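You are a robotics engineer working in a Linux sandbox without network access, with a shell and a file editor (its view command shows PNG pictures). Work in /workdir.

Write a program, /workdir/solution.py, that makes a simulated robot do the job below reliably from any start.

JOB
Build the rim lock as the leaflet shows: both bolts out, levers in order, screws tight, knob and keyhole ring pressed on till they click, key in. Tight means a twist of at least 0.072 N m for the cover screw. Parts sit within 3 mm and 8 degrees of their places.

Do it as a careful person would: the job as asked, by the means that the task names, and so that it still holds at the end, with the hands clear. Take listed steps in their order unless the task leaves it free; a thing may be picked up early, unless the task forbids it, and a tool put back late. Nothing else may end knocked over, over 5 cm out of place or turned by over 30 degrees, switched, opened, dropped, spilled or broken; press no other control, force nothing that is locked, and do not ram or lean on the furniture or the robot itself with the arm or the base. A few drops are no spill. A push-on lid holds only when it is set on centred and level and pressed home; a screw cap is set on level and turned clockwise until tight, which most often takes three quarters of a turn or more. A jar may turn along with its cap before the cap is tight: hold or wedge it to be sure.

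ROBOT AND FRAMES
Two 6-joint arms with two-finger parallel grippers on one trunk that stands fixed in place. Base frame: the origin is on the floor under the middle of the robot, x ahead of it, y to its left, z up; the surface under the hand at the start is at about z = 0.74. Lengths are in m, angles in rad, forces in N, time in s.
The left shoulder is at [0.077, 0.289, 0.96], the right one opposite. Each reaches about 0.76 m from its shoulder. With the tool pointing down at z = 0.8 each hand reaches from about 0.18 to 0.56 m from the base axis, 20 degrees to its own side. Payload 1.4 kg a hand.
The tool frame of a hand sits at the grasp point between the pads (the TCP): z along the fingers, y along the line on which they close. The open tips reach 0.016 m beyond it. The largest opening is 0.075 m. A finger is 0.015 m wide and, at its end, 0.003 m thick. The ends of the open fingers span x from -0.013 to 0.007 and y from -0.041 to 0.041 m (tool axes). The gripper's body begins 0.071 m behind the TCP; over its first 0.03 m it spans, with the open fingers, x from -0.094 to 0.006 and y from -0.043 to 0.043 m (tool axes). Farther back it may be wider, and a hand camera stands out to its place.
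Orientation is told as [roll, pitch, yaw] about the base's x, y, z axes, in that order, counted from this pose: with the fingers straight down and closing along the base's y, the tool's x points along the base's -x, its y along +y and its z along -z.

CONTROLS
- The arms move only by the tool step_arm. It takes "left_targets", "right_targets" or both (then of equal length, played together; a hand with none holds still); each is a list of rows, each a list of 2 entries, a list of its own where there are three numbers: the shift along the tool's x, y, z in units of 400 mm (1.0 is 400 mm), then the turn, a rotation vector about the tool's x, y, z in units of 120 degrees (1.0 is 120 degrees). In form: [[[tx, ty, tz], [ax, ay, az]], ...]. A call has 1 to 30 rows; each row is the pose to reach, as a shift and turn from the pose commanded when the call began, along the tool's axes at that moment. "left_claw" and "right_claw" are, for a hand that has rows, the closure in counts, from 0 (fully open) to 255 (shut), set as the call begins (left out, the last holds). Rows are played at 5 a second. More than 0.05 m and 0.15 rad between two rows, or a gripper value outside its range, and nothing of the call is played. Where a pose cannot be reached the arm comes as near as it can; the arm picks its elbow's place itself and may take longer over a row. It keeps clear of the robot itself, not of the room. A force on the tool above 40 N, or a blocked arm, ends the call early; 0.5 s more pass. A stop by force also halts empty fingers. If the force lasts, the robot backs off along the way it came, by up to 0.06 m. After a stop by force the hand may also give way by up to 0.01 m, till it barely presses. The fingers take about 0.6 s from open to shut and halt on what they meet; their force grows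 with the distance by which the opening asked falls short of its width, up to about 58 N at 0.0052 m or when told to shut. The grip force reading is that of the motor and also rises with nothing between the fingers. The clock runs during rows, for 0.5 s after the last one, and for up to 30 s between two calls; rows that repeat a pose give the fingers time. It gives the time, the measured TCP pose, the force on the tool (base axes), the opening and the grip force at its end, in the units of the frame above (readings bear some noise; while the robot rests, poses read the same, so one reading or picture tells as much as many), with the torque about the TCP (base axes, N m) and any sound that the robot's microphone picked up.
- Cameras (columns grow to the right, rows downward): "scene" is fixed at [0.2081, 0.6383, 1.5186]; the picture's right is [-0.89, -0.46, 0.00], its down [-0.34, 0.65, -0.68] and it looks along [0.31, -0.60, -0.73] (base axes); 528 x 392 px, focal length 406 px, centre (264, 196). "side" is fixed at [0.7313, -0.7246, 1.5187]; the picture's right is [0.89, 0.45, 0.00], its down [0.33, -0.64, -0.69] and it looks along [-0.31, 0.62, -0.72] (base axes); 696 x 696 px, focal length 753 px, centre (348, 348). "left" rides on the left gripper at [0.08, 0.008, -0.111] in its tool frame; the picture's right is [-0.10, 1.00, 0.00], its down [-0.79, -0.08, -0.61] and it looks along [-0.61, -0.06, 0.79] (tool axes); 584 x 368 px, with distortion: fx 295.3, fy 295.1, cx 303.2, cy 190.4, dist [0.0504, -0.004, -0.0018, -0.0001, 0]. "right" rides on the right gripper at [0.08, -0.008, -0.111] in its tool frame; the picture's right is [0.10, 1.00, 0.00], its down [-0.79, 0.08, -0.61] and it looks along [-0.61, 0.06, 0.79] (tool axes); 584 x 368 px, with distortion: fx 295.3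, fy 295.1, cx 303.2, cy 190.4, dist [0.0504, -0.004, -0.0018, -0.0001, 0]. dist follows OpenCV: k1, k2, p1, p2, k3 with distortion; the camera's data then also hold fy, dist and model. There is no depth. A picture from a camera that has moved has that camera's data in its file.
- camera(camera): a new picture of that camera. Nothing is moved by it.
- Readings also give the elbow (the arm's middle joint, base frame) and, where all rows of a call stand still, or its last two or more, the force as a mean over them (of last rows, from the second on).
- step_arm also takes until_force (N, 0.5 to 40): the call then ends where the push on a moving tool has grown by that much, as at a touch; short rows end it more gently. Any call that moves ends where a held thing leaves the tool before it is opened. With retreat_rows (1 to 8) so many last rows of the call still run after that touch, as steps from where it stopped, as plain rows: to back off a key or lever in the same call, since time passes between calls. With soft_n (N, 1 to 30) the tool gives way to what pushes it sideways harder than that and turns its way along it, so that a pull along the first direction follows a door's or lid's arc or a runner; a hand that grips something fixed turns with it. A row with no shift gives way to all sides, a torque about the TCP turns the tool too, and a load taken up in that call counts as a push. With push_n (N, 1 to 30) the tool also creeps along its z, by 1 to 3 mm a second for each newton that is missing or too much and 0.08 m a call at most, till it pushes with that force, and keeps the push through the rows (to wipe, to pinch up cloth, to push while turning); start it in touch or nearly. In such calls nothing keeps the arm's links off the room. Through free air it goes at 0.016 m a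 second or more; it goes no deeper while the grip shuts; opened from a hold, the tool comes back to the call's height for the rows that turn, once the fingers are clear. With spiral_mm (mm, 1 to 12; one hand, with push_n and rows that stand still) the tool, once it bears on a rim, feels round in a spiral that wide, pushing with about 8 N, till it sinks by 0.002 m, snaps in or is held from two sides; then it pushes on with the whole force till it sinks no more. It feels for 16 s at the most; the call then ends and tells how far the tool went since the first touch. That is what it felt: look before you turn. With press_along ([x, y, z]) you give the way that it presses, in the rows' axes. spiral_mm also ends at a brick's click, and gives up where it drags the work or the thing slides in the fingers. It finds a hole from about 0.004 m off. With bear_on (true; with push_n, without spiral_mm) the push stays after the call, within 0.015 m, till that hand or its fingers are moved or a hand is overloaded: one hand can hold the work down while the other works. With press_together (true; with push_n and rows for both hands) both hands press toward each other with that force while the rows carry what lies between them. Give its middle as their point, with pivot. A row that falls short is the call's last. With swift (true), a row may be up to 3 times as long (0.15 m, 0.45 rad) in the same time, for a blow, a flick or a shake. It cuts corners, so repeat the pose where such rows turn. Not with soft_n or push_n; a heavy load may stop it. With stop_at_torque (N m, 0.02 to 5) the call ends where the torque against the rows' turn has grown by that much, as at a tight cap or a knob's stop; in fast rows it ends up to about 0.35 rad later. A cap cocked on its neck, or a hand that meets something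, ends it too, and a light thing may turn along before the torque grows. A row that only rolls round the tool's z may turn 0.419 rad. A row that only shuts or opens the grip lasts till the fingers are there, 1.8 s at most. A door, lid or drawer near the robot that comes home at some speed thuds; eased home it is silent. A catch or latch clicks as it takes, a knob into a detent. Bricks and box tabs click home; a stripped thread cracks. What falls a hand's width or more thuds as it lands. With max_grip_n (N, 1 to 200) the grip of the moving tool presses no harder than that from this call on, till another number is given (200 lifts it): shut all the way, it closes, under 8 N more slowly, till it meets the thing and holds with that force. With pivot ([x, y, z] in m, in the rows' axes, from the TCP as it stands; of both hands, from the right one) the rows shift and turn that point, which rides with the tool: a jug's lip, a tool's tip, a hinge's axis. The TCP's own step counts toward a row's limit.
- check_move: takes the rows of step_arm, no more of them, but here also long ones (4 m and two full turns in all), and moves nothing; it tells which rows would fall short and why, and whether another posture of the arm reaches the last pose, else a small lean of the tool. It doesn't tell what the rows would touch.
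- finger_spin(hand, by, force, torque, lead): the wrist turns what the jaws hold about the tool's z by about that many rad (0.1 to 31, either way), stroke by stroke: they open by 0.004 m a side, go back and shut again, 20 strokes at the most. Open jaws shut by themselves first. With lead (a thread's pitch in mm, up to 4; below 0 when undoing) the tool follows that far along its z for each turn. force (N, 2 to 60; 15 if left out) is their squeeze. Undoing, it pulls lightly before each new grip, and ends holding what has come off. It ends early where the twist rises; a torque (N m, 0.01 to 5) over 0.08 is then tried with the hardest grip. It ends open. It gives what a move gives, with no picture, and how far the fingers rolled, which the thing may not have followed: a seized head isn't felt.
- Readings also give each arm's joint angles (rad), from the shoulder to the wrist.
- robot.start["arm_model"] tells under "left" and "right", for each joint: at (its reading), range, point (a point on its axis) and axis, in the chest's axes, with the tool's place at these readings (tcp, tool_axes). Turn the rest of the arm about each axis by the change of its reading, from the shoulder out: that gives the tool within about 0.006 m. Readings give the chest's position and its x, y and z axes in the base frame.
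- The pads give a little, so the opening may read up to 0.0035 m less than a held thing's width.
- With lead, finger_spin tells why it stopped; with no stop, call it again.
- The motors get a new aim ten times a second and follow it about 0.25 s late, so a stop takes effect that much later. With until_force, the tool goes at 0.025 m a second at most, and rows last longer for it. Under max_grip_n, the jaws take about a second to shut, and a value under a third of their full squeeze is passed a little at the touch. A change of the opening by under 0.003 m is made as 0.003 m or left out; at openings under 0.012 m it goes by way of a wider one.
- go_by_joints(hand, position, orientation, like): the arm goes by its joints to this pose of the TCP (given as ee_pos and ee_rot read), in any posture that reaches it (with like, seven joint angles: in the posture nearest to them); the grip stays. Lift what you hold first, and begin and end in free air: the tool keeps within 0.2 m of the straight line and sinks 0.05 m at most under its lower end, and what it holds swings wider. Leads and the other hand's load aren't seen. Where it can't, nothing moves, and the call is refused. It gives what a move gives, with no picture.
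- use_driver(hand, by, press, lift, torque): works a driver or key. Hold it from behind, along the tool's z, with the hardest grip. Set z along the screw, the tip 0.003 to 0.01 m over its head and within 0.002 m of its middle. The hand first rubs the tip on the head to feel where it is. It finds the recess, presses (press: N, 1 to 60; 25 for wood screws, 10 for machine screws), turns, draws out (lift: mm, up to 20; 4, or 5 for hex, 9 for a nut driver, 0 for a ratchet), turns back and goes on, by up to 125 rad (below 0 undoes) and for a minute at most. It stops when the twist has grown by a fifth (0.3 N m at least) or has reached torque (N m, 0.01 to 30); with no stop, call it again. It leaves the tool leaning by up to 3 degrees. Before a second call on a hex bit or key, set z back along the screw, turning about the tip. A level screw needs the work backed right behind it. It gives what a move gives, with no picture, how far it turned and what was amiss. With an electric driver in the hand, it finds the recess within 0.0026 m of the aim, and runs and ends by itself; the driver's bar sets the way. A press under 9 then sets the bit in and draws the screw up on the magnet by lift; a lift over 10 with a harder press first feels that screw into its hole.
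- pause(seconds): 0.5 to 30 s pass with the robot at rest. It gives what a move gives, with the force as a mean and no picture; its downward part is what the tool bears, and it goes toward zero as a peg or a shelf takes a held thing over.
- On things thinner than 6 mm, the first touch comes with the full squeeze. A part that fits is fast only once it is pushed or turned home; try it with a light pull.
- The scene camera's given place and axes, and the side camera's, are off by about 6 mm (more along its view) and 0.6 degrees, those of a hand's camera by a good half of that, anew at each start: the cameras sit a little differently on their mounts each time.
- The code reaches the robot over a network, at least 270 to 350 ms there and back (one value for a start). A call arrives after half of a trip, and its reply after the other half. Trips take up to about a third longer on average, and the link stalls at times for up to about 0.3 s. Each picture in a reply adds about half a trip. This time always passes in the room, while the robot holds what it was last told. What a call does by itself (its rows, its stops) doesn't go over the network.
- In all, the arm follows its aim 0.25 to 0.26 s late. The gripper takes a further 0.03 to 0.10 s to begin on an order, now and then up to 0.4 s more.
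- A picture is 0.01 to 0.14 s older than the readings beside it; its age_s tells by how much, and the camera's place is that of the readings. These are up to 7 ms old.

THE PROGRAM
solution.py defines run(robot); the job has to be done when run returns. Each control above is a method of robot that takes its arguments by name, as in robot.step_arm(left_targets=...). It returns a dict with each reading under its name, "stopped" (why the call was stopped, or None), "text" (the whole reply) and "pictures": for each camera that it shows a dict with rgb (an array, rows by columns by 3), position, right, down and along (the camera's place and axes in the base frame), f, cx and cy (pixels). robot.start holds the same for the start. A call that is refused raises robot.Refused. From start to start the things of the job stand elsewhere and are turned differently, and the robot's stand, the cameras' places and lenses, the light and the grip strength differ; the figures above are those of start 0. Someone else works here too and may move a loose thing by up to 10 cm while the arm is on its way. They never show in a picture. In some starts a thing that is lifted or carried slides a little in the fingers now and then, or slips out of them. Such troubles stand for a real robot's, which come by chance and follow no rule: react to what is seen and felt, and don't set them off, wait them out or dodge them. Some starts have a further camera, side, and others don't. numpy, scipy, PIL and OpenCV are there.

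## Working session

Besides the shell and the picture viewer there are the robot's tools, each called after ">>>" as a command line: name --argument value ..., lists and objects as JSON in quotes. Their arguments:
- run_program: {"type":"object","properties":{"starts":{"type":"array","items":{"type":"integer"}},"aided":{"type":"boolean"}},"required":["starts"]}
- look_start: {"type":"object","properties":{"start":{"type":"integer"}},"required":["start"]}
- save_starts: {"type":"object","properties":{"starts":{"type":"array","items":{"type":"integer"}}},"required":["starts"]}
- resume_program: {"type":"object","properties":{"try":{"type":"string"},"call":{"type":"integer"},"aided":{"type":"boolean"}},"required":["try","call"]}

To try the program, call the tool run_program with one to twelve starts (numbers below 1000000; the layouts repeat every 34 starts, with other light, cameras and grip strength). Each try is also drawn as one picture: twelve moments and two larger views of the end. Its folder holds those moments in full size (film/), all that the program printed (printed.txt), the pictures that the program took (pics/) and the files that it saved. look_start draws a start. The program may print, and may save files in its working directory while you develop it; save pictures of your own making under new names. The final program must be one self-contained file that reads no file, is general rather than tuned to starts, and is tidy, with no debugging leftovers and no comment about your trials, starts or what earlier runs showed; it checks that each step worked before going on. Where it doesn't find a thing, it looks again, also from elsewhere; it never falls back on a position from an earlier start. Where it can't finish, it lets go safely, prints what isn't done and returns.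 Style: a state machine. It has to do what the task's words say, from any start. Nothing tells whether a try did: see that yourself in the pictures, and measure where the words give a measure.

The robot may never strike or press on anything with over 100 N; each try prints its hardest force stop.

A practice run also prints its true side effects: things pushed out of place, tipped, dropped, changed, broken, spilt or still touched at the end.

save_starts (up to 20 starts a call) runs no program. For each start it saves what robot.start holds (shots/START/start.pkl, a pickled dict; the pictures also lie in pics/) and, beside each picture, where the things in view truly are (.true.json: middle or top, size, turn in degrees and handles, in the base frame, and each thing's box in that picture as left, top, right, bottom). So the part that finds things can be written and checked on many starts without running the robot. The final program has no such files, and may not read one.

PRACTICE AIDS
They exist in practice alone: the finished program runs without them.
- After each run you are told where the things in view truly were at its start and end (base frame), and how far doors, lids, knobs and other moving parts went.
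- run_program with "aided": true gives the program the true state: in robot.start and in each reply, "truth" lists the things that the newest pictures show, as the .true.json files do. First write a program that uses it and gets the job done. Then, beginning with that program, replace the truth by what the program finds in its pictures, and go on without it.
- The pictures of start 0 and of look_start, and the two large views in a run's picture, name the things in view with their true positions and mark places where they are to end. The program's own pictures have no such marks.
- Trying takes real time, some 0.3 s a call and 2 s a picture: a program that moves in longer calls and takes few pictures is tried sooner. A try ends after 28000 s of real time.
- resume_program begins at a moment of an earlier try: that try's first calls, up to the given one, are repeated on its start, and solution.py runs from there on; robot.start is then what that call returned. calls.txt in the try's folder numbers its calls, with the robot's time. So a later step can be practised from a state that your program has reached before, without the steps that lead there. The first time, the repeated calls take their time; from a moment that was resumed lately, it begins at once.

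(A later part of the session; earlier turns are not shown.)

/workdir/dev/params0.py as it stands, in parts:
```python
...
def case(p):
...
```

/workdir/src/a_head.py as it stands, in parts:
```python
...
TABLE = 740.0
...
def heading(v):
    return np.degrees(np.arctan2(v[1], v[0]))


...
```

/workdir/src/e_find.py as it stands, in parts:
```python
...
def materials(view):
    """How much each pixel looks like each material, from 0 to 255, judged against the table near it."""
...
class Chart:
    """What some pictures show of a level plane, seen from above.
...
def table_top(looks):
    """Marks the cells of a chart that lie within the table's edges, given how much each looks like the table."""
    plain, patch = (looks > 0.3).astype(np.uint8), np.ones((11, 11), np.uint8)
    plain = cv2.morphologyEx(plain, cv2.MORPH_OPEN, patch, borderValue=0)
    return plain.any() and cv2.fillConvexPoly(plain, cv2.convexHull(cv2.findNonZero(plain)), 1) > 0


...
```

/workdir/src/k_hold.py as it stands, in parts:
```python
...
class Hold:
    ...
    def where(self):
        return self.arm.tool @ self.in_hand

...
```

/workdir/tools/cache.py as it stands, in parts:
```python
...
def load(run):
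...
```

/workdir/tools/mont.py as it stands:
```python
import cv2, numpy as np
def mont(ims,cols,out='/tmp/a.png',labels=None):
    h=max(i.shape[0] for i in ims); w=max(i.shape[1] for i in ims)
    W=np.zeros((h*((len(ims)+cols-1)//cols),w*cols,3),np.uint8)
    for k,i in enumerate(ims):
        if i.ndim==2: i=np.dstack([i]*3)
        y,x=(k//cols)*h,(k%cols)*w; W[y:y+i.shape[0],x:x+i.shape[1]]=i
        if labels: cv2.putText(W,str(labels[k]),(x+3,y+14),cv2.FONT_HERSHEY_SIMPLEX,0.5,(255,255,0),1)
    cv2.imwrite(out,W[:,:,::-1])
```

```bash
cd /workdir && cat runs/040_start119/log.txt | cut -c1-150 | head -70; cat tools/cache.py; cat src/h_calib.py
```

```text
   0    0.0 == survey None (real 0 s, cpu 2 s)
   3    6.4     travel right 6.4 s [-1.1 0.9 2.3][-0.0 0.3 -0.0]
   6   12.9     travel left 6.5 s [0.8 -1.2 -1.8][0.1 0.3 -0.3]
   9   21.0     travel right 6.1 s [0.0 -2.6 1.5][-0.3 -0.2 -0.1]
  12   26.2     travel right 3.9 s [0.3 1.2 -0.1][-0.3 -0.2 0.5]
  15   31.8     travel right 4.3 s [2.1 -2.1 -1.0][-0.0 0.5 -0.3]
  18   36.2     travel right 3.1 s [0.1 -1.5 2.6][-0.0 -0.3 -0.0]
  22   49.2     travel right 11.6 s [-0.6 1.8 -2.4][-0.1 0.3 0.2]
  25   54.1     travel right 3.5 s [2.5 -0.2 2.8][-0.1 -0.3 -0.0]
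  28   59.1     travel right 3.7 s [0.3 0.5 -2.7][0.3 0.2 0.4]
  32   70.9     travel right 10.4 s [0.7 -0.4 -0.8][0.1 0.2 0.4]
  35   76.5     travel left 3.5 s [-1.4 1.1 1.1][-0.1 -0.2 0.0]
  38   81.0     travel left 3.1 s [-0.8 0.2 -1.0][-0.2 -0.0 0.4]
  41   89.0     travel left 6.7 s [-0.1 2.7 2.0][-0.3 0.4 0.4]
  44   95.0     travel left 4.6 s [-1.4 0.4 0.5][0.1 -0.2 0.2]
  47   99.2     travel left 2.8 s [-0.0 -1.4 2.5][0.1 -0.4 -0.4]
  50  103.7     travel left 3.1 s [0.1 -1.0 3.9][0.1 -0.2 -0.0]
  54  115.4     travel left 10.3 s [-0.7 2.0 -1.5][0.2 0.1 -0.2]
  57  120.6     travel left 3.8 s [-1.3 2.4 3.1][-0.4 0.0 -0.0]
  60  125.9     travel left 3.9 s [0.6 2.3 -0.9][0.3 0.2 0.1]
  66  163.2     travel left 35.9 s [1.7 0.1 2.2][-0.4 -0.2 0.2]
  69  171.5     travel left 6.9 s [-1.2 -1.2 -2.2][0.2 0.1 -0.2]
  72  178.2     travel left 5.3 s [0.4 1.5 -1.5][0.1 0.2 -0.1]
  75  185.8     travel left 6.2 s [-0.7 1.2 -3.7][0.3 0.6 -0.1]
  78  193.7     travel left 6.6 s [0.8 0.1 -3.2][0.1 0.2 -0.2]
  82  205.3     travel left 10.3 s [-0.1 -0.4 2.7][-0.0 -0.3 -0.2]
  85  214.2     travel left 7.5 s [0.5 1.1 -1.4][0.0 -0.2 0.0]
  86  220.8     travel right 6.6 s [-0.1 -1.5 0.4][0.3 0.3 -0.1]
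  89  228.3     travel right 6.1 s [-0.7 1.8 0.5][-0.1 -0.5 0.3]
  92  235.9     travel right 6.2 s [-0.8 0.4 0.9][-0.4 -0.1 -0.1]
  95  246.0     travel right 8.7 s [0.4 0.7 -2.3][0.0 0.4 0.0]
  98  254.3     travel right 6.9 s [0.0 0.2 1.7][0.3 -0.3 -0.3]
 101  262.9     travel right 7.2 s [0.8 0.2 2.2][0.3 -0.1 -0.2]
 105  305.1     travel right 40.8 s [0.0 0.8 -2.3][-0.2 0.4 0.4]
 107  314.6     travel left 9.5 s [-1.2 -0.9 2.0][-0.2 0.0 0.2]
 110  321.5     travel left 5.5 s [-0.1 0.2 0.2][-0.3 0.0 0.0]
 113  333.8     travel left 10.9 s [-0.3 -2.1 5.3][0.2 -0.3 0.0]
 117  346.6     travel left 11.5 s [-0.3 -1.9 2.8][0.3 -0.3 -0.3]
 122  370.6     travel left 22.6 s [1.0 -2.1 -0.8][-0.3 -0.0 0.2]
 125  377.1     travel left 5.1 s [-0.4 -0.5 3.0][-0.2 0.1 0.3]
 130  397.2     travel left 18.7 s [0.4 -1.9 2.1][0.4 -0.1 -0.3]
 133  404.1     travel left 5.5 s [-1.1 -2.0 -0.5][0.2 0.0 0.0]
 137  418.5     travel left 13.0 s [-0.1 -0.7 -1.1][-0.4 0.1 0.3]
 140  424.9     travel left 5.0 s [0.2 -0.8 1.3][0.2 -0.1 -0.1]
 143  434.9     travel left 8.6 s [1.6 2.1 1.8][0.3 -0.5 -0.2]
 146  441.9     travel left 5.6 s [-0.3 1.1 -2.6][0.1 0.4 0.0]
 149  451.9     travel left 8.6 s [-0.1 1.5 -0.6][0.4 0.2 0.1]
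 150  457.5     travel right 5.6 s [0.5 -2.6 1.8][-0.2 -0.0 -0.3]
 153  463.6     travel right 4.7 s [-0.5 1.2 -0.4][-0.3 -0.5 0.3]
 155  464.9    track v[152] CASE score 0.52 moved [-0.1 0.6 0.2][0.0 -0.1 0.1]
 155  464.9    track v[155] CASE score 0.54 moved [-0.1 -0.2 0.4][-0.2 -0.1 0.1]
 155  464.9 == next_part None (real 812 s, cpu 114 s)
 155  464.9 == choose deadbolt (real 812 s, cpu 114 s)
 155  464.9    plan left cost 5.2 width 36.1 at [226.7 178.0 749.4] tilt 23° relay to [323.0 117.1 740.0]
 155  464.9 == pick deadbolt (real 813 s, cpu 114 s)
 156  472.4     travel right 7.5 s [1.7 1.6 -1.1][0.1 0.1 0.1]
 157  474.3     opening left 50.1 -> 50.0 tool went [-0.1 -0.5 -0.2]
 158  477.9     travel left 3.6 s [0.9 -1.2 1.3][0.2 -0.1 -0.1]
 160  479.3    track v[160] DEADBOLT score 0.78 moved [1.1 0.4 -0.2][-0.1 -0.4 0.0]
 161  481.8     opening left 44.1 -> 44.1 tool went [0.2 -0.1 -0.2]
 162  484.6       ease  [-0.5 -0.5 0.7][0.0 -0.0 0.1]
 164  486.1    track v[164] DEADBOLT score 0.72 moved [0.5 0.1 -0.2][-0.2 -0.2 0.2]
 165  489.9       ease onward [-1.9 0.2 0.3][-0.0 0.0 -0.0]
 166  493.2       ease onward [-0.4 -0.1 0.4][0.2 -0.2 -0.0]
 166  493.2     landed in 2 [0.3 -0.2 0.3][0.2 -0.2 -0.0] False
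 167  495.2     opening left 0.0 -> 35.3 tool went [-0.3 -0.0 -0.1]
 169  496.6 SETBACK pick deadbolt Traceback (most recent call last):
  File "solution.py", line 2682, in traced
    try: return state()
                ~~~~~^^
"""calibrated survey views of a run, for working on the finder offline"""
import sys; sys.path.insert(0,'/workdir/tools')
from resurvey import *
def snaps(run): return sorted(int(os.path.basename(f)[:-4]) for f in glob.glob(f'/workdir/runs/{run}/snap/*.pkl'))
def load(run):
    for c in snaps(run):
        d=pickle.load(open(f'/workdir/runs/{run}/snap/{c}.pkl','rb'))
        if d['clutter']: break
    r=R(); r.start=d['start']=pickle.load(open(f'/workdir/runs/{run}/snap/0.pkl','rb'))['start']; B=Job(r).bench
    nominal={a.side:a.mount.copy() for a in B.arms}; A={a.side:a for a in B.arms}
    for a,v in zip(B.arms,d['arms']): a.mount,a.errors=v['mount'],v['errors']
    last=min(r['vid'] for r in d['refs']['lock_views']); bench=[r['vid'] for r in d['refs']['bench_views']]
    calls={f:c for c,f in __import__('picfile')._map(run).items()}
    for p in pictures(run):
        p['call']=calls[p['file']]
        if p['call']>=last: break
        a=A[p['side']]; p['rgb']=cv2.imread(p['file'])[:,:,::-1].copy()
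        rd=camera_pose(p)@inv(nominal[a.side]); q=a.linkage.joints(rd)[0]; a.play_taken=np.clip(a.play_taken+a.swing-q,-a.PLAY,a.PLAY); a.swing=q
        v=View(p); v.arm,v.reading,v.shapes,v.vid=a,nudged(rd,np.r_[0,0,0,Z*a.play_taken],a.linkage.base),hand_shapes(75),p['call']; a.place(v); B.views.append(v)
    B.bench_views=[v for v in B.views if v.vid in bench]; B.old={k:t['where'] for k,t in d['things'].items()}
    for t in B.things: t.where=B.old.get(t.name)
    return B
RUNS=['035_start18','035_start21','035_start23','035_start28','035_start30','036_start102','036_start104','036_start105','036_start109','036_start110','036_start113']
if __name__=='__main__':
    for run in RUNS: B=load(run); print(run,len(B.views),len(B.bench_views),[k for k,w in B.old.items() if w is None])


# ---------------------------------------------------------------- calibration against the things on the bench

class Sighting:
    """A thing's pose relative to the camera, as one picture has it."""
    UNMODELLED = sigmas(0.4, 0.4)

    def __init__(self, match, thing, found):
        self.view, self.thing, self.score = match.views[0], thing, match.score(found)
        self.seen = inv(self.view.camera) @ found
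        by_size = np.r_[(apply(found, thing.shape.centre) - self.view.eye) * 0.5 / thing.shape.radius, 0, 0, 0]
        self.weight = np.linalg.inv(2 * match.covariance + np.diag(self.UNMODELLED ** 2) + np.outer(by_size, by_size))

    def miss(self, errors):
        camera = self.view.arm.camera(self.view.reading, errors)
        return twist_between(self.thing.where, camera @ self.seen, self.thing.shape.centre)


def first_sighting(case, view):
    """Sights the case from a camera whose own pose is known only roughly."""
    fits = []
    for _, place in likely_places(case, pose(), [view], [], 1):
        middle = apply(place, CASE.centre)
        along, distance = unit(middle - view.eye), np.linalg.norm(middle - view.eye)
        across = unit(np.cross(along, view.camera[:3, 1]))
        frame = pose(middle, np.c_[across, np.cross(along, across), along])
        for flip in (0, 180):
            match = Match([view], CASE)
            found = match.search(place @ flat(0, 0, 0, flip), frame, steps(10, 2), steps(10, 2),
                                 steps(0.081, 0.02) * distance, steps(4, 4), steps(4, 4), steps(4, 2))
            found = match.refine(match.refine(found, frame, sigmas(15, 4)), frame, sigmas(15, 4))
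            fits.append(Sighting(match, case, found))
    fits.sort(key=lambda fit: -fit.score)
    return fits[0] if fits and fits[0].score > max(0.28, 1.12 * fits[1].score) else None


def next_sighting(thing, view, others):
    """Sights a thing whose place is known to some millimetres."""
    if view.sees(apply(thing.where, thing.shape.some(40)), others).mean() < 0.5:
        return None
    match, frame = Match([view], thing.shape, others, thing.cue), pose(apply(thing.where, thing.shape.centre))
    found = match.search(thing.where, frame, steps(7, 1), steps(7, 1), steps(4, 2), [0], [0], steps(1, 1))
    sighting = Sighting(match, thing, match.refine(found, frame, sigmas(6, 1.5)))
    return sighting if sighting.score > 0.33 else None


def adjust(arms, sightings):
    """Sets the arms' errors and the things' poses so that all sightings agree."""
    things = list(dict.fromkeys(s.thing for s in sightings))
    doubts = [Arm.ERROR_DOUBT] * len(arms) + [thing.looseness * (10, 10, 1, 1, 1, 1) for thing in things]
    doubt = np.concatenate(doubts)
    slots = dict(zip([*arms, *things], np.split(np.arange(len(doubt)), np.cumsum([len(d) for d in doubts]))))
    state = np.concatenate([*[arm.errors for arm in arms], np.zeros(6 * len(things))])
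    for thing in things:
        thing.where = thing.at_rest(thing.where)
    for tolerance in (1e4, 100, 20, 8, 8):
        normal, pull = np.diag(doubt ** -2.0), -state / doubt ** 2
        for s in sightings:
            errors, rows = s.view.arm.errors, np.zeros((6, len(doubt)))
            miss = s.miss(errors)
            rows[:, slots[s.thing]] = -np.eye(6)
            for slot, step in zip(slots[s.view.arm], np.diag(Arm.ERROR_DOUBT / 100)):
                rows[:, slot] = (s.miss(errors + step) - miss) / step.sum()
            weight = s.weight / (1 + miss @ s.weight @ miss / tolerance)
            normal += rows.T @ weight @ rows
            pull -= rows.T @ weight @ miss
        step = np.linalg.solve(normal, pull)
        state += step
        for arm in arms:
            arm.errors = state[slots[arm]].copy()
        for thing in things:
            thing.where = nudged(thing.where, step[slots[thing]], apply(thing.where, thing.shape.centre))


def varied_vantages(arm, spot, count):
    """Poses that look at a spot from postures as unlike one another as can be, in a short round."""
    tools, slants = map(np.concatenate, zip(*[arm.vantages(spot, [d]) for d in (230, 290, 360, 430)]))
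    tools = tools[slants <= max(45, np.median(slants))]
    joints = arm.rough_joints(tools) * (2, 1.5, 1.5, 1, 1.5, 0.6)
    chosen = [np.argmin(arm.effort(tools))]
    while len(chosen) < count:
        chosen.append(np.linalg.norm(joints[:, None] - joints[chosen], axis=2).min(1).argmax())
    return tools[sorted(chosen, key=lambda k: joints[k, 5])]
```

```bash
cd /workdir && cat src/e_find.py src/d_view.py src/d_wfit.py
```

```text
# ---------------------------------------------------------------- finding things by their colours

def ramp(values, low, high):
    return np.clip((values - low) / (high - low), 0, 1)


def sharpness(sights):
    """How large the table looks along some lines of sight; 1 from 250 mm straight above."""
    return np.abs(sights[..., 2]) * 250 / (sights ** 2).sum(-1)


def silhouette(view, things, grow):
    """Marks the pixels that some things may cover."""
    mask = np.zeros(view.rgb.shape[:2], np.uint8)
    for shape, where in things:
        for corners in shape.corners:
            points = apply(where, corners)
            points = points[(points - view.eye) @ view.camera[:3, 2] > 10]
            if len(points) > 2:
                cv2.fillConvexPoly(mask, cv2.convexHull(np.rint(view.project(points)).astype(np.int32)), 1)
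    return cv2.dilate(mask, np.ones((2 * grow + 1,) * 2, np.uint8)) > 0


def clarity(view, cameras, spots):
    """From 0 to 1, how well each spot on the table would show if a picture were taken from each of some poses."""
    free = np.pad(~silhouette(view, view.hand_shapes(), 14)[14:-14, 14:-14], 14).astype(np.float32)
    return np.array([sample(free, view.project(apply(view.camera @ inv(camera), spots)))
                     * ramp(sharpness(spots - camera[:3, 3]), 0.28, 0.55).astype(np.float32) for camera in cameras])


def materials(view):
    """How much each pixel looks like each material, from 0 to 255, judged against the table near it."""
    tints = view.tints(0.8)
    light, green, blue = np.moveaxis(tints, -1, 0)
    free = ~silhouette(view, view.hand_shapes(), 4)
    teal = free & (green > 0.1) & (green < 0.45) & (blue < 0.7 * green + 0.02) & (blue > -0.15)
    usual = np.median(tints[teal], axis=0) if teal.sum() > 500 else np.array([4.9, 0.2, 0.0])
    plain = free & (np.abs(green - usual[1]) < 0.09) & (np.abs(blue - usual[2]) < 0.06)
    bright = (light > usual[0] + 0.3) & (green > -0.03) & (blue > -0.15)
    broad = cv2.morphologyEx((bright | ~free).astype(np.uint8), cv2.MORPH_OPEN, np.ones((61, 61), np.uint8)) > 0
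    sunlit = free & bright & (broad | (green > 0.06))
    weights = ((plain & (light > usual[0] - 0.25)) | sunlit).astype(np.float32)[..., None]
    sums = cv2.GaussianBlur(np.dstack([tints * weights, weights]), (0, 0), 14)
    light, green, blue = np.moveaxis(tints - (sums[..., :3] + 0.01 * usual) / (sums[..., 3:] + 0.01), -1, 0)
    warm = ramp(-green - blue, 0.22, 0.42) * ramp(-blue, 0.02, 0.1)
    dark = ramp(-light, -0.3, -0.1) * ramp(blue - green, 0.1, 0.2) * (1 - warm)
    foreign = np.maximum(ramp(-green, 0.04, 0.11), ramp(np.abs(blue), 0.1, 0.2))
    glaring = ramp(light, 0.05, 0.25) * foreign
    shares = {"free": free, "table": 1 - foreign, "any": foreign, "warm": warm, "dark": dark, "steel": foreign * (1 - warm),
              "brass": np.maximum(warm, glaring), "white": glaring * ramp(blue, -0.22, -0.12),
              "yellow": ramp(-blue, 0.3, 0.5) * ramp(-green, 0.1, 0.2), "red": ramp(blue - green, 0.5, 0.8),
              "green": ramp(green - blue, 0.25, 0.5), "blue": ramp(blue, 0.2, 0.35)}
    return {name: (share * 255).astype(np.uint8) for name, share in shares.items()}


class Chart:
    """What some pictures show of a level plane, seen from above.

    For each material named, `looks` tells from -1 to 1 how much each cell looks like it; slightly below 0 where it was not seen.
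    """
    CELL = 2.0
    LOW, HIGH = np.array([150.0, -660.0]), np.array([830.0, 600.0])

    def __init__(self, views, height, known, *names):
        eyes = np.array([view.eye[:2] for view in views])
        self.low = np.maximum(self.LOW, eyes.min(0) - 420)
        axes = [np.arange(a, b, self.CELL) for a, b in zip(self.low, np.minimum(self.HIGH, eyes.max(0) + 420))]
        self.cells = np.dstack([*np.meshgrid(*axes, indexing="ij"), np.full([len(a) for a in axes], height)])
        votes, weights = -0.0002, 0.001
        for view in views:
            view.materials = view.materials or materials(view)
            uv = view.project(self.cells).astype(np.float32)
            clear = ((view.materials["free"] > 0) & ~silhouette(view, known, 2)).astype(np.float32)
            weight = cv2.remap(clear, uv, None, cv2.INTER_LINEAR) * sharpness(self.cells - view.eye).astype(np.float32) ** 4
            shares = np.array([cv2.remap(view.materials[name], uv, None, cv2.INTER_LINEAR) for name in names])
            votes, weights = votes + weight * (shares / np.float32(127.5) - 1), weights + weight
        self.looks = votes / weights


def table_top(looks):
    """Marks the cells of a chart that lie within the table's edges, given how much each looks like the table."""
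    plain, patch = (looks > 0.3).astype(np.uint8), np.ones((11, 11), np.uint8)
    plain = cv2.morphologyEx(plain, cv2.MORPH_OPEN, patch, borderValue=0)
    return plain.any() and cv2.fillConvexPoly(plain, cv2.convexHull(cv2.findNonZero(plain)), 1) > 0


def stencils(shape, rest, yaws):
    """For each yaw, weights over the shape's footprint and over a band round it."""
    stride = 2 if shape.radius > 50 else 1
    voxels = stride * np.argwhere(shape.voxels[::stride, ::stride, ::stride])
    points = apply(rest, shape.origin + (voxels + 0.5) * shape.VOXEL)[:, :2]
    half = int(np.linalg.norm(points, axis=1).max() / Chart.CELL) + 10
    fine = np.zeros((4 * (2 * half + 1),) * 2, np.uint8)
    fine[tuple((4 * (points / Chart.CELL + half + 0.5)).astype(int).T)] = 1
    fine = cv2.morphologyEx(fine, cv2.MORPH_CLOSE, np.ones((3, 3), np.uint8))
    away = ndimage.distance_transform_edt(1 - fine) * Chart.CELL / 4
    masks = np.dstack([fine, (away > 2 + shape.radius / 60) & (away < 7 + shape.radius / 20)]).astype(np.float32)
    masks = cv2.resize(masks, None, fx=0.25, fy=0.25, interpolation=cv2.INTER_AREA)
    for yaw in yaws:
        turned = cv2.warpAffine(masks, cv2.getRotationMatrix2D((half, half), yaw, 1), masks.shape[:2])
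        yield np.moveaxis(turned / turned.sum((0, 1)), -1, 0)


def likely_places(part, rest, views, known, count):
    """The places at which the colours best suit the part, as (suitability, frame on the table)."""
    mark = part.mark or part.shape
    chart = Chart(views, TABLE + apply(rest, mark.centre)[2], known, part.colour, part.ground or part.colour)
    inside, around = chart.looks[0], chart.looks[1] * (1 if part.ground else -1)
    yaws = [0.0] if part.is_round(rest) else np.arange(0, 360, np.clip(600 / mark.radius, 4, 20))
    best, headings = np.full_like(inside, -1), np.zeros_like(inside)
    for yaw, (inner, outer) in zip(yaws, stencils(mark, rest, yaws)):
        fit = (cv2.filter2D(inside, -1, inner, borderType=cv2.BORDER_CONSTANT)
               + cv2.filter2D(around, -1, outer, borderType=cv2.BORDER_CONSTANT)) / 2
        headings[fit > best], best = yaw, np.maximum(best, fit)
    if part.ground == "table":
        best *= table_top(around)
    peaks = np.argwhere((best == ndimage.maximum_filter(best, int(mark.radius / 5) + 5)) & (best > 0.22))
    peaks = sorted(map(tuple, peaks), key=lambda cell: -best[cell])[:count]
    return [(best[i, j], flat(*chart.cells[i, j, :2], TABLE, float(headings[i, j]))) for i, j in peaks]


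def best_views(views, shape, where, known, count):
    """The pictures that show most of a shape, and show it largest."""
    points = apply(where, shape.some(40))
    worth = [view.sees(points, known).mean() ** 2 * view.eye[2] / np.linalg.norm(view.eye - points.mean(0)) ** 2
             for view in views]
    return [views[k] for k in np.argsort(worth)[::-1][:count] if worth[k] > 0.3 * max(worth)]


def fit_lying(part, guess, views, known):
    """Score and pose of a part that lies about where its colours were seen."""
    shift, yaw = 4 + part.shape.radius / 30, 6 + 400 / part.shape.radius
    match = Match(views, part.shape, known, part.cue)
    frame = pose(apply(guess, part.shape.centre))
    stride = max(1.0, shift / 6)
    yaws = [0] if part.is_round(guess) else steps(yaw, min(5.0, 150 * stride / part.shape.radius))
    guess = match.search(guess, frame, steps(shift, stride), steps(shift, stride), [0], [0], [0], yaws)
    if part.rock:
        for scale in (1, 0.5):
            rock = steps(part.rock * scale, 4 * scale)
            guess = match.search(guess, frame, *[steps(6 * scale, 3 * scale)] * 2, rock, rock, rock, steps(2, 2) * scale)
    found = match.refine(guess, frame, part.looseness + sigmas((0, 0, 0.8), 0))
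    return match.score(found), found


def search(part, rest, views, known):
    """Sightings of a part as (likelihood, pose), the best first."""
    sightings, middle = [], pose(apply(rest, (part.mark or part.shape).centre) * (1, 1, 0))
    for suitability, place in likely_places(part, rest, views, known, 6 if part.cue == "tint" else 3):
        chosen = best_views(views, part.shape, place @ rest, known, 3)
        score, found = max((fit_lying(part, place @ middle @ flat(0, 0, 0, flip) @ inv(middle) @ rest, chosen, known)
                            for flip in ((0,) if part.is_round(rest) else (0, 180))), key=lambda fit: fit[0])
        if (gaps(apply(found, part.shape.some(100)), known) < 0.5).mean() < 0.15:
            sightings.append((score * suitability, found))
    return sorted(sightings, key=lambda s: -s[0])
# ---------------------------------------------------------------- pictures and edge fitting

def sample(image, uv):
    """Bilinear samples of an image at an array of pixel positions."""
    count = uv[..., 0].size
    grid = np.zeros((count // 1024 + 1, 1024, 2), np.float32)
    grid.reshape(-1, 2)[:count] = uv.reshape(-1, 2)
    values = cv2.remap(image, grid, None, cv2.INTER_LINEAR, borderMode=cv2.BORDER_REPLICATE)
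    return values.reshape(-1, *image.shape[2:])[:count].reshape(uv.shape[:-1] + image.shape[2:])


class View:
    """One picture of a hand camera, with the camera's pose and the hand's own shapes in its frame."""
    COLOURS = np.array([[0.3, 0.55, 0.15], [0.6, -0.6, 0.0], [0.4, 0.4, -0.8]], np.float32)

    def __init__(self, picture, camera=None):
        self.picture, self.rgb = picture, picture["rgb"]
        self.focal = np.array([picture["f"], picture["fy"]])
        self.middle = np.array([picture["cx"], picture["cy"]]) - 0.5
        self.distortion = np.array(picture["dist"])
        self.camera = camera
        self.hand = []
        self.materials = None
        self.scene = {}

    @property
    def eye(self):
        return self.camera[:3, 3]

    def project(self, points):
        """Pixel positions; points out of sight land far outside the picture."""
        local = (points - self.eye) @ self.camera[:3, :3]
        xy = local[..., :2] / np.maximum(local[..., 2:], 1e-3)
        xy = np.clip(xy, -2, 2)
        x, y = xy[..., 0], xy[..., 1]
        k1, k2, p1, p2 = self.distortion[:4]
        r = x * x + y * y
        skew = np.stack([2 * p1 * x * y + p2 * (r + 2 * x * x), p1 * (r + 2 * y * y) + 2 * p2 * x * y], -1)
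        return (xy * (1 + k1 * r + k2 * r * r)[..., None] + skew) * self.focal + self.middle

    def ground(self, height):
        """The point of a level plane that each pixel shows."""
        uv = np.dstack(np.meshgrid(*map(np.arange, self.rgb.shape[1::-1])))
        xy = cv2.undistortPoints(((uv - self.middle) / self.focal).reshape(-1, 1, 2), np.eye(3), self.distortion)
        rays = np.dstack([xy.reshape(uv.shape), np.ones(uv.shape[:2])]) @ self.camera[:3, :3].T
        return self.eye + rays * (height - self.eye[2]) / np.minimum(rays[..., 2:], -0.05)

    def keep(self, things):
        """Makes it a picture to compare later ones with, by noting where the things now are."""
        self.scene = {thing: thing.where for thing in things}
        return self

    def shows(self, uv, margin=3):
        return ((uv > margin) & (uv < np.array(self.rgb.shape[1::-1]) - 1 - margin)).all(-1)

    def tints(self, blur):
        """Log of brightness, of green over red and of blue over green at each pixel."""
        r, g, b = np.moveaxis(np.log(cv2.GaussianBlur(self.rgb.astype(np.float32), (0, 0), blur) + 8), -1, 0)
        return np.dstack([(r + g + b) / 3, g - r, b - g])

    def slopes(self, cue, coarse):
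        """Gradients as a tensor per pixel, scaled so that the picture's grain is about 1.

        The cue "shade" takes brightness and colour, "tint" only the table's green, which
        passes over the highlights on steel.
        """
        if coarse:
            tensor = self.slopes(cue, False)
            return cv2.GaussianBlur(tensor / (1 + (tensor[..., :1] + tensor[..., 2:]) / 30), (0, 0), 1.0)
        if cue == "shade":
            image = cv2.GaussianBlur(self.rgb.astype(np.float32), (0, 0), 0.7) @ self.COLOURS.T
            least = 0.004 * cv2.GaussianBlur(image[..., 0], (0, 0), 4)[..., None] + 0.1
        else:
            image, least = self.tints(0.9)[..., 1:] * np.float32([1, 0]), 0.002
        gx, gy = (cv2.Scharr(image, cv2.CV_32F, *d) / 32 for d in ((1, 0), (0, 1)))
        scale = np.hypot(1.5 * np.median(np.abs(gx[:150:2, ::2]), axis=(0, 1)), least).astype(np.float32) * 1.7
        gx, gy = gx / scale, gy / scale
        return np.dstack([np.einsum("ijk,ijk->ij", a, b) for a, b in ((gx, gx), (gx, gy), (gy, gy))])

    def contrast(self, uv, normals, cue, coarse=False):
        """Strength of the edge that runs across each normal, less that of one along it."""
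        xx, xy, yy = np.moveaxis(sample(self.slopes(cue, coarse), uv), -1, 0)
        u, v = np.moveaxis(normals.astype(np.float32), -1, 0)
        across = np.maximum(xx * (u * u) + xy * (2 * u * v) + yy * (v * v), 0)
        return np.maximum(np.sqrt(across) - np.sqrt(np.maximum(xx + yy - across, 0)), 0)

    def hand_shapes(self):
        return [(shape, self.camera @ where) for shape, where in self.hand]

    def sees(self, points, things=()):
        """Tells which points lie in the picture, hidden neither by the hand nor by the things."""
        seen = self.shows(self.project(points))
        for shape, where in [*self.hand_shapes(), *things]:
            back = inv(where)
            seen[seen] = ~shape.hides(apply(back, points[seen]), apply(back, self.eye))
        return seen

    def visible_edges(self, shape, where, others=(), most=10000):
        """Points and tangents, in the shape's frame, of its edges that this picture shows."""
        rows = shape.edges(apply(inv(where), self.eye))
        rows = rows[::len(rows) // most + 1]
        probes = apply(where, rows[:, :3] + 0.5 * rows[:, 6:])
        rows = rows[self.sees(probes, [(shape, where), *others]) & (probes[:, 2] > TABLE - 3)]
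        return rows[:, :3], rows[:, 3:6]

    def outline(self, points, tangents):
        """Pixel positions, unit normals and lengths in pixels of edge pieces."""
        uv = self.project(points)
        along = self.project(points + tangents) - uv
        return uv, unit(along[..., ::-1] * (1, -1)), np.linalg.norm(along, axis=-1)

    def edge_offsets(self, uv, normals, spread, cue):
        """How far along each normal the picture's nearest edge lies, and how far to trust it."""
        steps = np.arange(-np.ceil(2.5 * spread + 1), np.ceil(2.5 * spread + 1) + 0.1, 0.5)
        across = normals[:, None]
        line, along = uv[:, None] + across * steps[:, None], across[..., ::-1] * (1, -1)
        profile = sum(self.contrast(line + s * along, across, cue) for s in (-1, 0, 1)) / 3
        before, here, after = profile[:, :-4], profile[:, 2:-2], profile[:, 4:]
        peak = (here >= profile[:, 1:-3]) & (here > profile[:, 3:-1]) & (here > np.maximum(before, after))
        offsets = steps[2:-2] + 0.5 * (after - before) / np.maximum(2 * here - before - after, 1e-6)
        votes = peak * np.sqrt(here) * here ** 2 / (here ** 2 + 6) * np.exp(-0.5 * (offsets / spread) ** 2)
        return (votes * np.where(peak, offsets, 0)).sum(1) / (votes.sum(1) + 1e-9), votes.sum(1) / (votes.sum(1) + 0.7)



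def twist_about(frame, twist):
    """The motion, in the base frame, of a twist given in the axes of `frame`."""
    return frame @ pose(twist[:3], rot(twist[3:])) @ inv(frame)


def pixel_motion(view, points, frame):
    """How the points' pixels move with each of the six parts of a twist."""
    axes = frame[:3, :3].T
    moves = [*axes, *np.cross(axes[:, None], points - frame[:3, 3])]
    uv = view.project(points)
    return np.stack([(view.project(points + 1e-3 * move) - uv) * 1e3 for move in moves], -1)


class Match:
    """Lays a shape's edges over those in some pictures."""

    def __init__(self, views, shape, others=(), cue="shade"):
        self.views, self.shape, self.others, self.cue = views, shape, others, cue
        self.covariance = None

    def _edges(self, where, most):
        """For each picture, up to `most` of the visible edge pieces in the shape's own frame."""
        for view in self.views:
            points, tangents = view.visible_edges(self.shape, where, self.others, most)
            if len(points) > 5:
                yield view, points, tangents

    def search(self, guess, frame, *ranges):
        """The best of the poses on a grid of twists (six ranges, in mm and degrees) about `frame`."""
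        twists = np.array(list(itertools.product(*ranges))) * sigmas(1, 1)
        total = -1e-4 * np.linalg.norm(twists, axis=1)
        for view, points, tangents in self._edges(guess, 500):
            points, tangents = apply(guess, points), tangents @ guess[:3, :3].T
            uv, normals, lengths = view.outline(points, tangents)
            motion = pixel_motion(view, points, frame).reshape(-1, 6)
            for chunk in np.array_split(np.arange(len(twists)), len(twists) // 2000 + 1):
                moved = uv + (twists[chunk] @ motion.T).reshape(len(chunk), -1, 2)
                contrast = view.contrast(moved, normals, self.cue, coarse=True)
                total[chunk] += (contrast / (contrast + 2)) @ np.minimum(lengths, 1.5)
        return twist_about(frame, twists[total.argmax()]) @ guess

    def refine(self, guess, frame, doubt, spreads=(2.5, 1.5, 1, 0.7, 0.7)):
        """Least-squares pose near the guess; `doubt` holds the guess's spread in the axes of `frame`."""
        twist, where = np.zeros(6), guess
        for step, spread in enumerate(spreads):
            if step in (0, len(spreads) - 2):
                edges = list(self._edges(where, 2500))
            normal, pull = np.diag(doubt ** -2.0), -twist / doubt ** 2
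            for view, points, tangents in edges:
                points = apply(where, points)
                uv, normals, lengths = view.outline(points, tangents @ where[:3, :3].T)
                offsets, trust = view.edge_offsets(uv, normals, spread, self.cue)
                rows = np.einsum("nik,ni->nk", pixel_motion(view, points, frame), normals)
                weights = trust * np.minimum(lengths, 1.5) / (2 + spread ** 2)
                normal += (rows.T * weights) @ rows
                pull += rows.T @ (weights * offsets)
            twist += np.linalg.solve(normal, pull * (1.5 if step < len(spreads) - 1 else 1))
            where = twist_about(frame, twist) @ guess
        axes = np.kron(np.eye(2), frame[:3, :3])
        self.covariance = axes @ np.linalg.inv(normal) @ axes.T
        return where

    def score(self, where):
        """The share, from 0 to 1, of the shape's visible edges that the pictures bear out."""
        found, expected = 0.0, 15.0
        for view, points, tangents in self._edges(where, 1500):
            uv, normals, lengths = view.outline(apply(where, points), tangents @ where[:3, :3].T)
            found += view.edge_offsets(uv, normals, 0.7, self.cue)[1] @ np.minimum(lengths, 1.5)
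            expected += np.minimum(lengths, 1.5).sum()
        return found / expected
```

```bash
cd /workdir && cat > /tmp/s119.py <<'E'
import sys; sys.path.insert(0,'/workdir/tools')
from cache import *
B=load(sys.argv[1])
np.set_printoptions(precision=2,suppress=True,linewidth=170)
for a in B.arms: print(a.side,np.degrees(a.errors[:6]),a.errors[10:13],np.degrees(a.errors[13:16]),a.errors[16:19],np.degrees(a.errors[19:]))
print('case',B.case.where[:3,3],heading(B.case.where[:3,0]))
vs=B.bench_views
tiles=[]
for v in vs[:16]:
    im=v.rgb[:,:,::-1].copy(); m=materials(v)
    cv2.putText(im,f'{v.vid} {v.arm.side}',(5,20),0,.6,(0,0,255),2)
    tiles.append(cv2.resize(im,(400,252)))
while len(tiles)%4: tiles.append(tiles[0]*0)
cv2.imwrite('/tmp/a.png',np.vstack([np.hstack(tiles[i:i+4]) for i in range(0,len(tiles),4)]))
ch=Chart(B.views,TABLE+3,[],'table','brass')
t=table_top(ch.looks[0])
im=np.hstack([((ch.looks[0]+1)*127).astype(np.uint8)[::-1,::-1],t.astype(np.uint8)[::-1,::-1]*255])
cv2.imwrite('/tmp/b.png',im)
E
rm -f /tmp/a.png; OMP_NUM_THREADS=1 timeout 500 python3 /tmp/s119.py 040_start119
```

```text
right [-1.04  0.12 -0.23  2.91  2.37 -3.  ] [0.04 0.21 0.01] [0.13 0.01 0.07] [ 0.47 -3.04 -1.54] [-0.27 -0.8  -0.13]
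left [ 0.17  0.39 -0.54  1.46 -2.92 -3.47] [ 0.07 -0.13 -0.57] [-0.   -0.04  0.03] [-0.47  3.06 -1.43] [ 0.25 -0.71  0.02]
case [ 405.01 -152.07  739.99] 89.53111005143067
```

View /tmp/a.png

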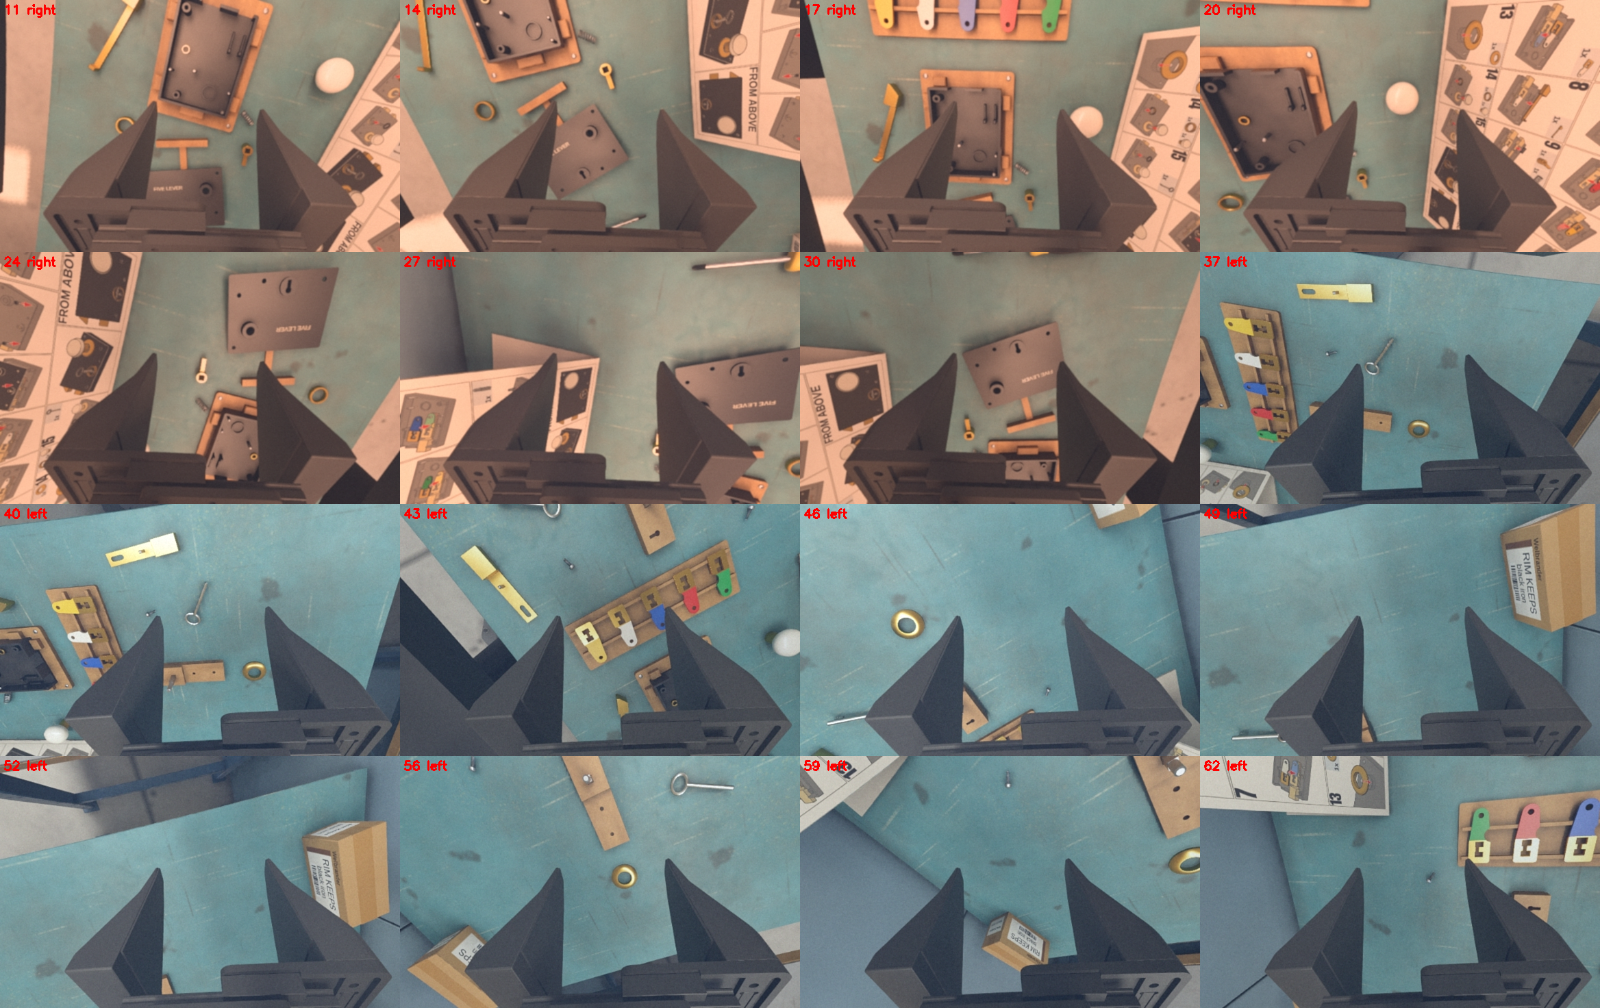

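View /tmp/b.png

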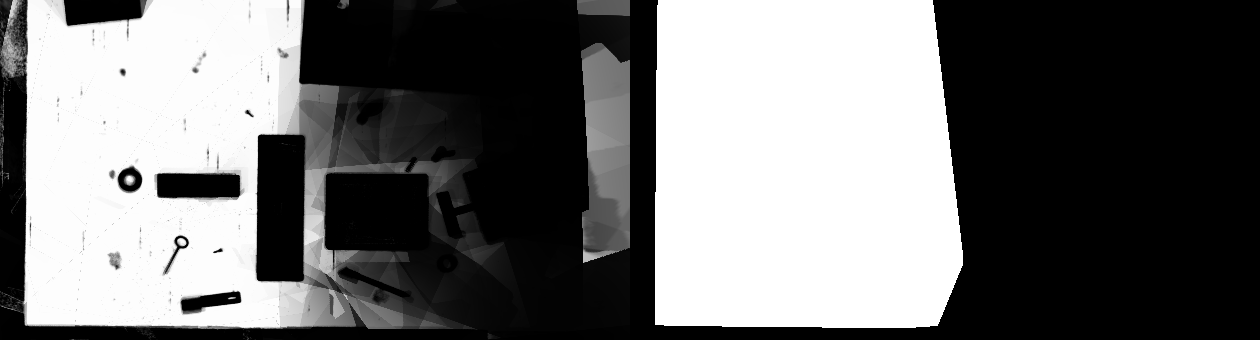

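>>> save_starts --starts '[5000,5001,5002,5003,5004,5005,5006,5007,5008,5009,5010,5011,5012,5013,5014,5015,5016,5017,5018,5019]'

```text
shots/5000: start.pkl, pics/000_scene.true.json, pics/000_right.true.json, pics/000_left.true.json, pics/000_side.true.json
shots/5001: start.pkl, pics/000_scene.true.json, pics/000_right.true.json, pics/000_left.true.json, pics/000_side.true.json
shots/5002: start.pkl, pics/000_scene.true.json, pics/000_right.true.json, pics/000_left.true.json, pics/000_side.true.json
shots/5003: start.pkl, pics/000_scene.true.json, pics/000_right.true.json, pics/000_left.true.json, pics/000_side.true.json
shots/5004: start.pkl, pics/000_scene.true.json, pics/000_right.true.json, pics/000_left.true.json, pics/000_side.true.json
shots/5005: start.pkl, pics/000_scene.true.json, pics/000_right.true.json, pics/000_left.true.json, pics/000_side.true.json
shots/5006: start.pkl, pics/000_scene.true.json, pics/000_right.true.json, pics/000_left.true.json, pics/000_side.true.json
shots/5007: start.pkl, pics/000_scene.true.json, pics/000_right.true.json, pics/000_left.true.json, pics/000_side.true.json
shots/5008: start.pkl, pics/000_scene.true.json, pics/000_right.true.json, pics/000_left.true.json, pics/000_side.true.json
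shots/5009: start.pkl, pics/000_scene.true.json, pics/000_right.true.json, pics/000_left.true.json, pics/000_side.true.json
shots/5010: start.pkl, pics/000_scene.true.json, pics/000_right.true.json, pics/000_left.true.json, pics/000_side.true.json
shots/5011: start.pkl, pics/000_scene.true.json, pics/000_right.true.json, pics/000_left.true.json, pics/000_side.true.json
shots/5012: start.pkl, pics/000_scene.true.json, pics/000_right.true.json, pics/000_left.true.json, pics/000_side.true.json
shots/5013: start.pkl, pics/000_scene.true.json, pics/000_right.true.json, pics/000_left.true.json, pics/000_side.true.json
shots/5014: start.pkl, pics/000_scene.true.json, pics/000_right.true.json, pics/000_left.true.json, pics/000_side.true.json
shots/5015: start.pkl, pics/000_scene.true.json, pics/000_right.true.json, pics/000_left.true.json, pics/000_side.true.json
shots/5016: start.pkl, pics/000_scene.true.json, pics/000_right.true.json, pics/000_left.true.json, pics/000_side.true.json
shots/5017: start.pkl, pics/000_scene.true.json, pics/000_right.true.json, pics/000_left.true.json, pics/000_side.true.json
shots/5018: start.pkl, pics/000_scene.true.json, pics/000_right.true.json, pics/000_left.true.json, pics/000_side.true.json
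shots/5019: start.pkl, pics/000_scene.true.json, pics/000_right.true.json, pics/000_left.true.json, pics/000_side.true.json
```

>>> save_starts --starts '[5020,5021,5022,5023,5024,5025,5026,5027,5028,5029,5030,5031,5032,5033,5034,5035,5036,5037,5038,5039]'

```text
shots/5020: start.pkl, pics/000_scene.true.json, pics/000_right.true.json, pics/000_left.true.json, pics/000_side.true.json
shots/5021: start.pkl, pics/000_scene.true.json, pics/000_right.true.json, pics/000_left.true.json, pics/000_side.true.json
shots/5022: start.pkl, pics/000_scene.true.json, pics/000_right.true.json, pics/000_left.true.json, pics/000_side.true.json
shots/5023: start.pkl, pics/000_scene.true.json, pics/000_right.true.json, pics/000_left.true.json, pics/000_side.true.json
shots/5024: start.pkl, pics/000_scene.true.json, pics/000_right.true.json, pics/000_left.true.json, pics/000_side.true.json
shots/5025: start.pkl, pics/000_scene.true.json, pics/000_right.true.json, pics/000_left.true.json, pics/000_side.true.json
shots/5026: start.pkl, pics/000_scene.true.json, pics/000_right.true.json, pics/000_left.true.json, pics/000_side.true.json
shots/5027: start.pkl, pics/000_scene.true.json, pics/000_right.true.json, pics/000_left.true.json, pics/000_side.true.json
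shots/5028: start.pkl, pics/000_scene.true.json, pics/000_right.true.json, pics/000_left.true.json, pics/000_side.true.json
shots/5029: start.pkl, pics/000_scene.true.json, pics/000_right.true.json, pics/000_left.true.json, pics/000_side.true.json
shots/5030: start.pkl, pics/000_scene.true.json, pics/000_right.true.json, pics/000_left.true.json, pics/000_side.true.json
shots/5031: start.pkl, pics/000_scene.true.json, pics/000_right.true.json, pics/000_left.true.json, pics/000_side.true.json
shots/5032: start.pkl, pics/000_scene.true.json, pics/000_right.true.json, pics/000_left.true.json, pics/000_side.true.json
shots/5033: start.pkl, pics/000_scene.true.json, pics/000_right.true.json, pics/000_left.true.json, pics/000_side.true.json
shots/5034: start.pkl, pics/000_scene.true.json, pics/000_right.true.json, pics/000_left.true.json, pics/000_side.true.json
shots/5035: start.pkl, pics/000_scene.true.json, pics/000_right.true.json, pics/000_left.true.json, pics/000_side.true.json
shots/5036: start.pkl, pics/000_scene.true.json, pics/000_right.true.json, pics/000_left.true.json, pics/000_side.true.json
shots/5037: start.pkl, pics/000_scene.true.json, pics/000_right.true.json, pics/000_left.true.json, pics/000_side.true.json
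shots/5038: start.pkl, pics/000_scene.true.json, pics/000_right.true.json, pics/000_left.true.json, pics/000_side.true.json
shots/5039: start.pkl, pics/000_scene.true.json, pics/000_right.true.json, pics/000_left.true.json, pics/000_side.true.json
```

>>> save_starts --starts '[5040,5041,5042,5043,5044,5045,5046,5047,5048,5049,5050,5051,5052,5053,5054,5055,5056,5057,5058,5059]'

```text
shots/5040: start.pkl, pics/000_scene.true.json, pics/000_right.true.json, pics/000_left.true.json, pics/000_side.true.json
shots/5041: start.pkl, pics/000_scene.true.json, pics/000_right.true.json, pics/000_left.true.json, pics/000_side.true.json
shots/5042: start.pkl, pics/000_scene.true.json, pics/000_right.true.json, pics/000_left.true.json, pics/000_side.true.json
shots/5043: start.pkl, pics/000_scene.true.json, pics/000_right.true.json, pics/000_left.true.json, pics/000_side.true.json
shots/5044: start.pkl, pics/000_scene.true.json, pics/000_right.true.json, pics/000_left.true.json, pics/000_side.true.json
shots/5045: start.pkl, pics/000_scene.true.json, pics/000_right.true.json, pics/000_left.true.json, pics/000_side.true.json
shots/5046: start.pkl, pics/000_scene.true.json, pics/000_right.true.json, pics/000_left.true.json, pics/000_side.true.json
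shots/5047: start.pkl, pics/000_scene.true.json, pics/000_right.true.json, pics/000_left.true.json, pics/000_side.true.json
shots/5048: start.pkl, pics/000_scene.true.json, pics/000_right.true.json, pics/000_left.true.json, pics/000_side.true.json
shots/5049: start.pkl, pics/000_scene.true.json, pics/000_right.true.json, pics/000_left.true.json, pics/000_side.true.json
shots/5050: start.pkl, pics/000_scene.true.json, pics/000_right.true.json, pics/000_left.true.json, pics/000_side.true.json
shots/5051: start.pkl, pics/000_scene.true.json, pics/000_right.true.json, pics/000_left.true.json, pics/000_side.true.json
shots/5052: start.pkl, pics/000_scene.true.json, pics/000_right.true.json, pics/000_left.true.json, pics/000_side.true.json
shots/5053: start.pkl, pics/000_scene.true.json, pics/000_right.true.json, pics/000_left.true.json, pics/000_side.true.json
shots/5054: start.pkl, pics/000_scene.true.json, pics/000_right.true.json, pics/000_left.true.json, pics/000_side.true.json
shots/5055: start.pkl, pics/000_scene.true.json, pics/000_right.true.json, pics/000_left.true.json, pics/000_side.true.json
shots/5056: start.pkl, pics/000_scene.true.json, pics/000_right.true.json, pics/000_left.true.json, pics/000_side.true.json
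shots/5057: start.pkl, pics/000_scene.true.json, pics/000_right.true.json, pics/000_left.true.json, pics/000_side.true.json
shots/5058: start.pkl, pics/000_scene.true.json, pics/000_right.true.json, pics/000_left.true.json, pics/000_side.true.json
shots/5059: start.pkl, pics/000_scene.true.json, pics/000_right.true.json, pics/000_left.true.json, pics/000_side.true.json
```

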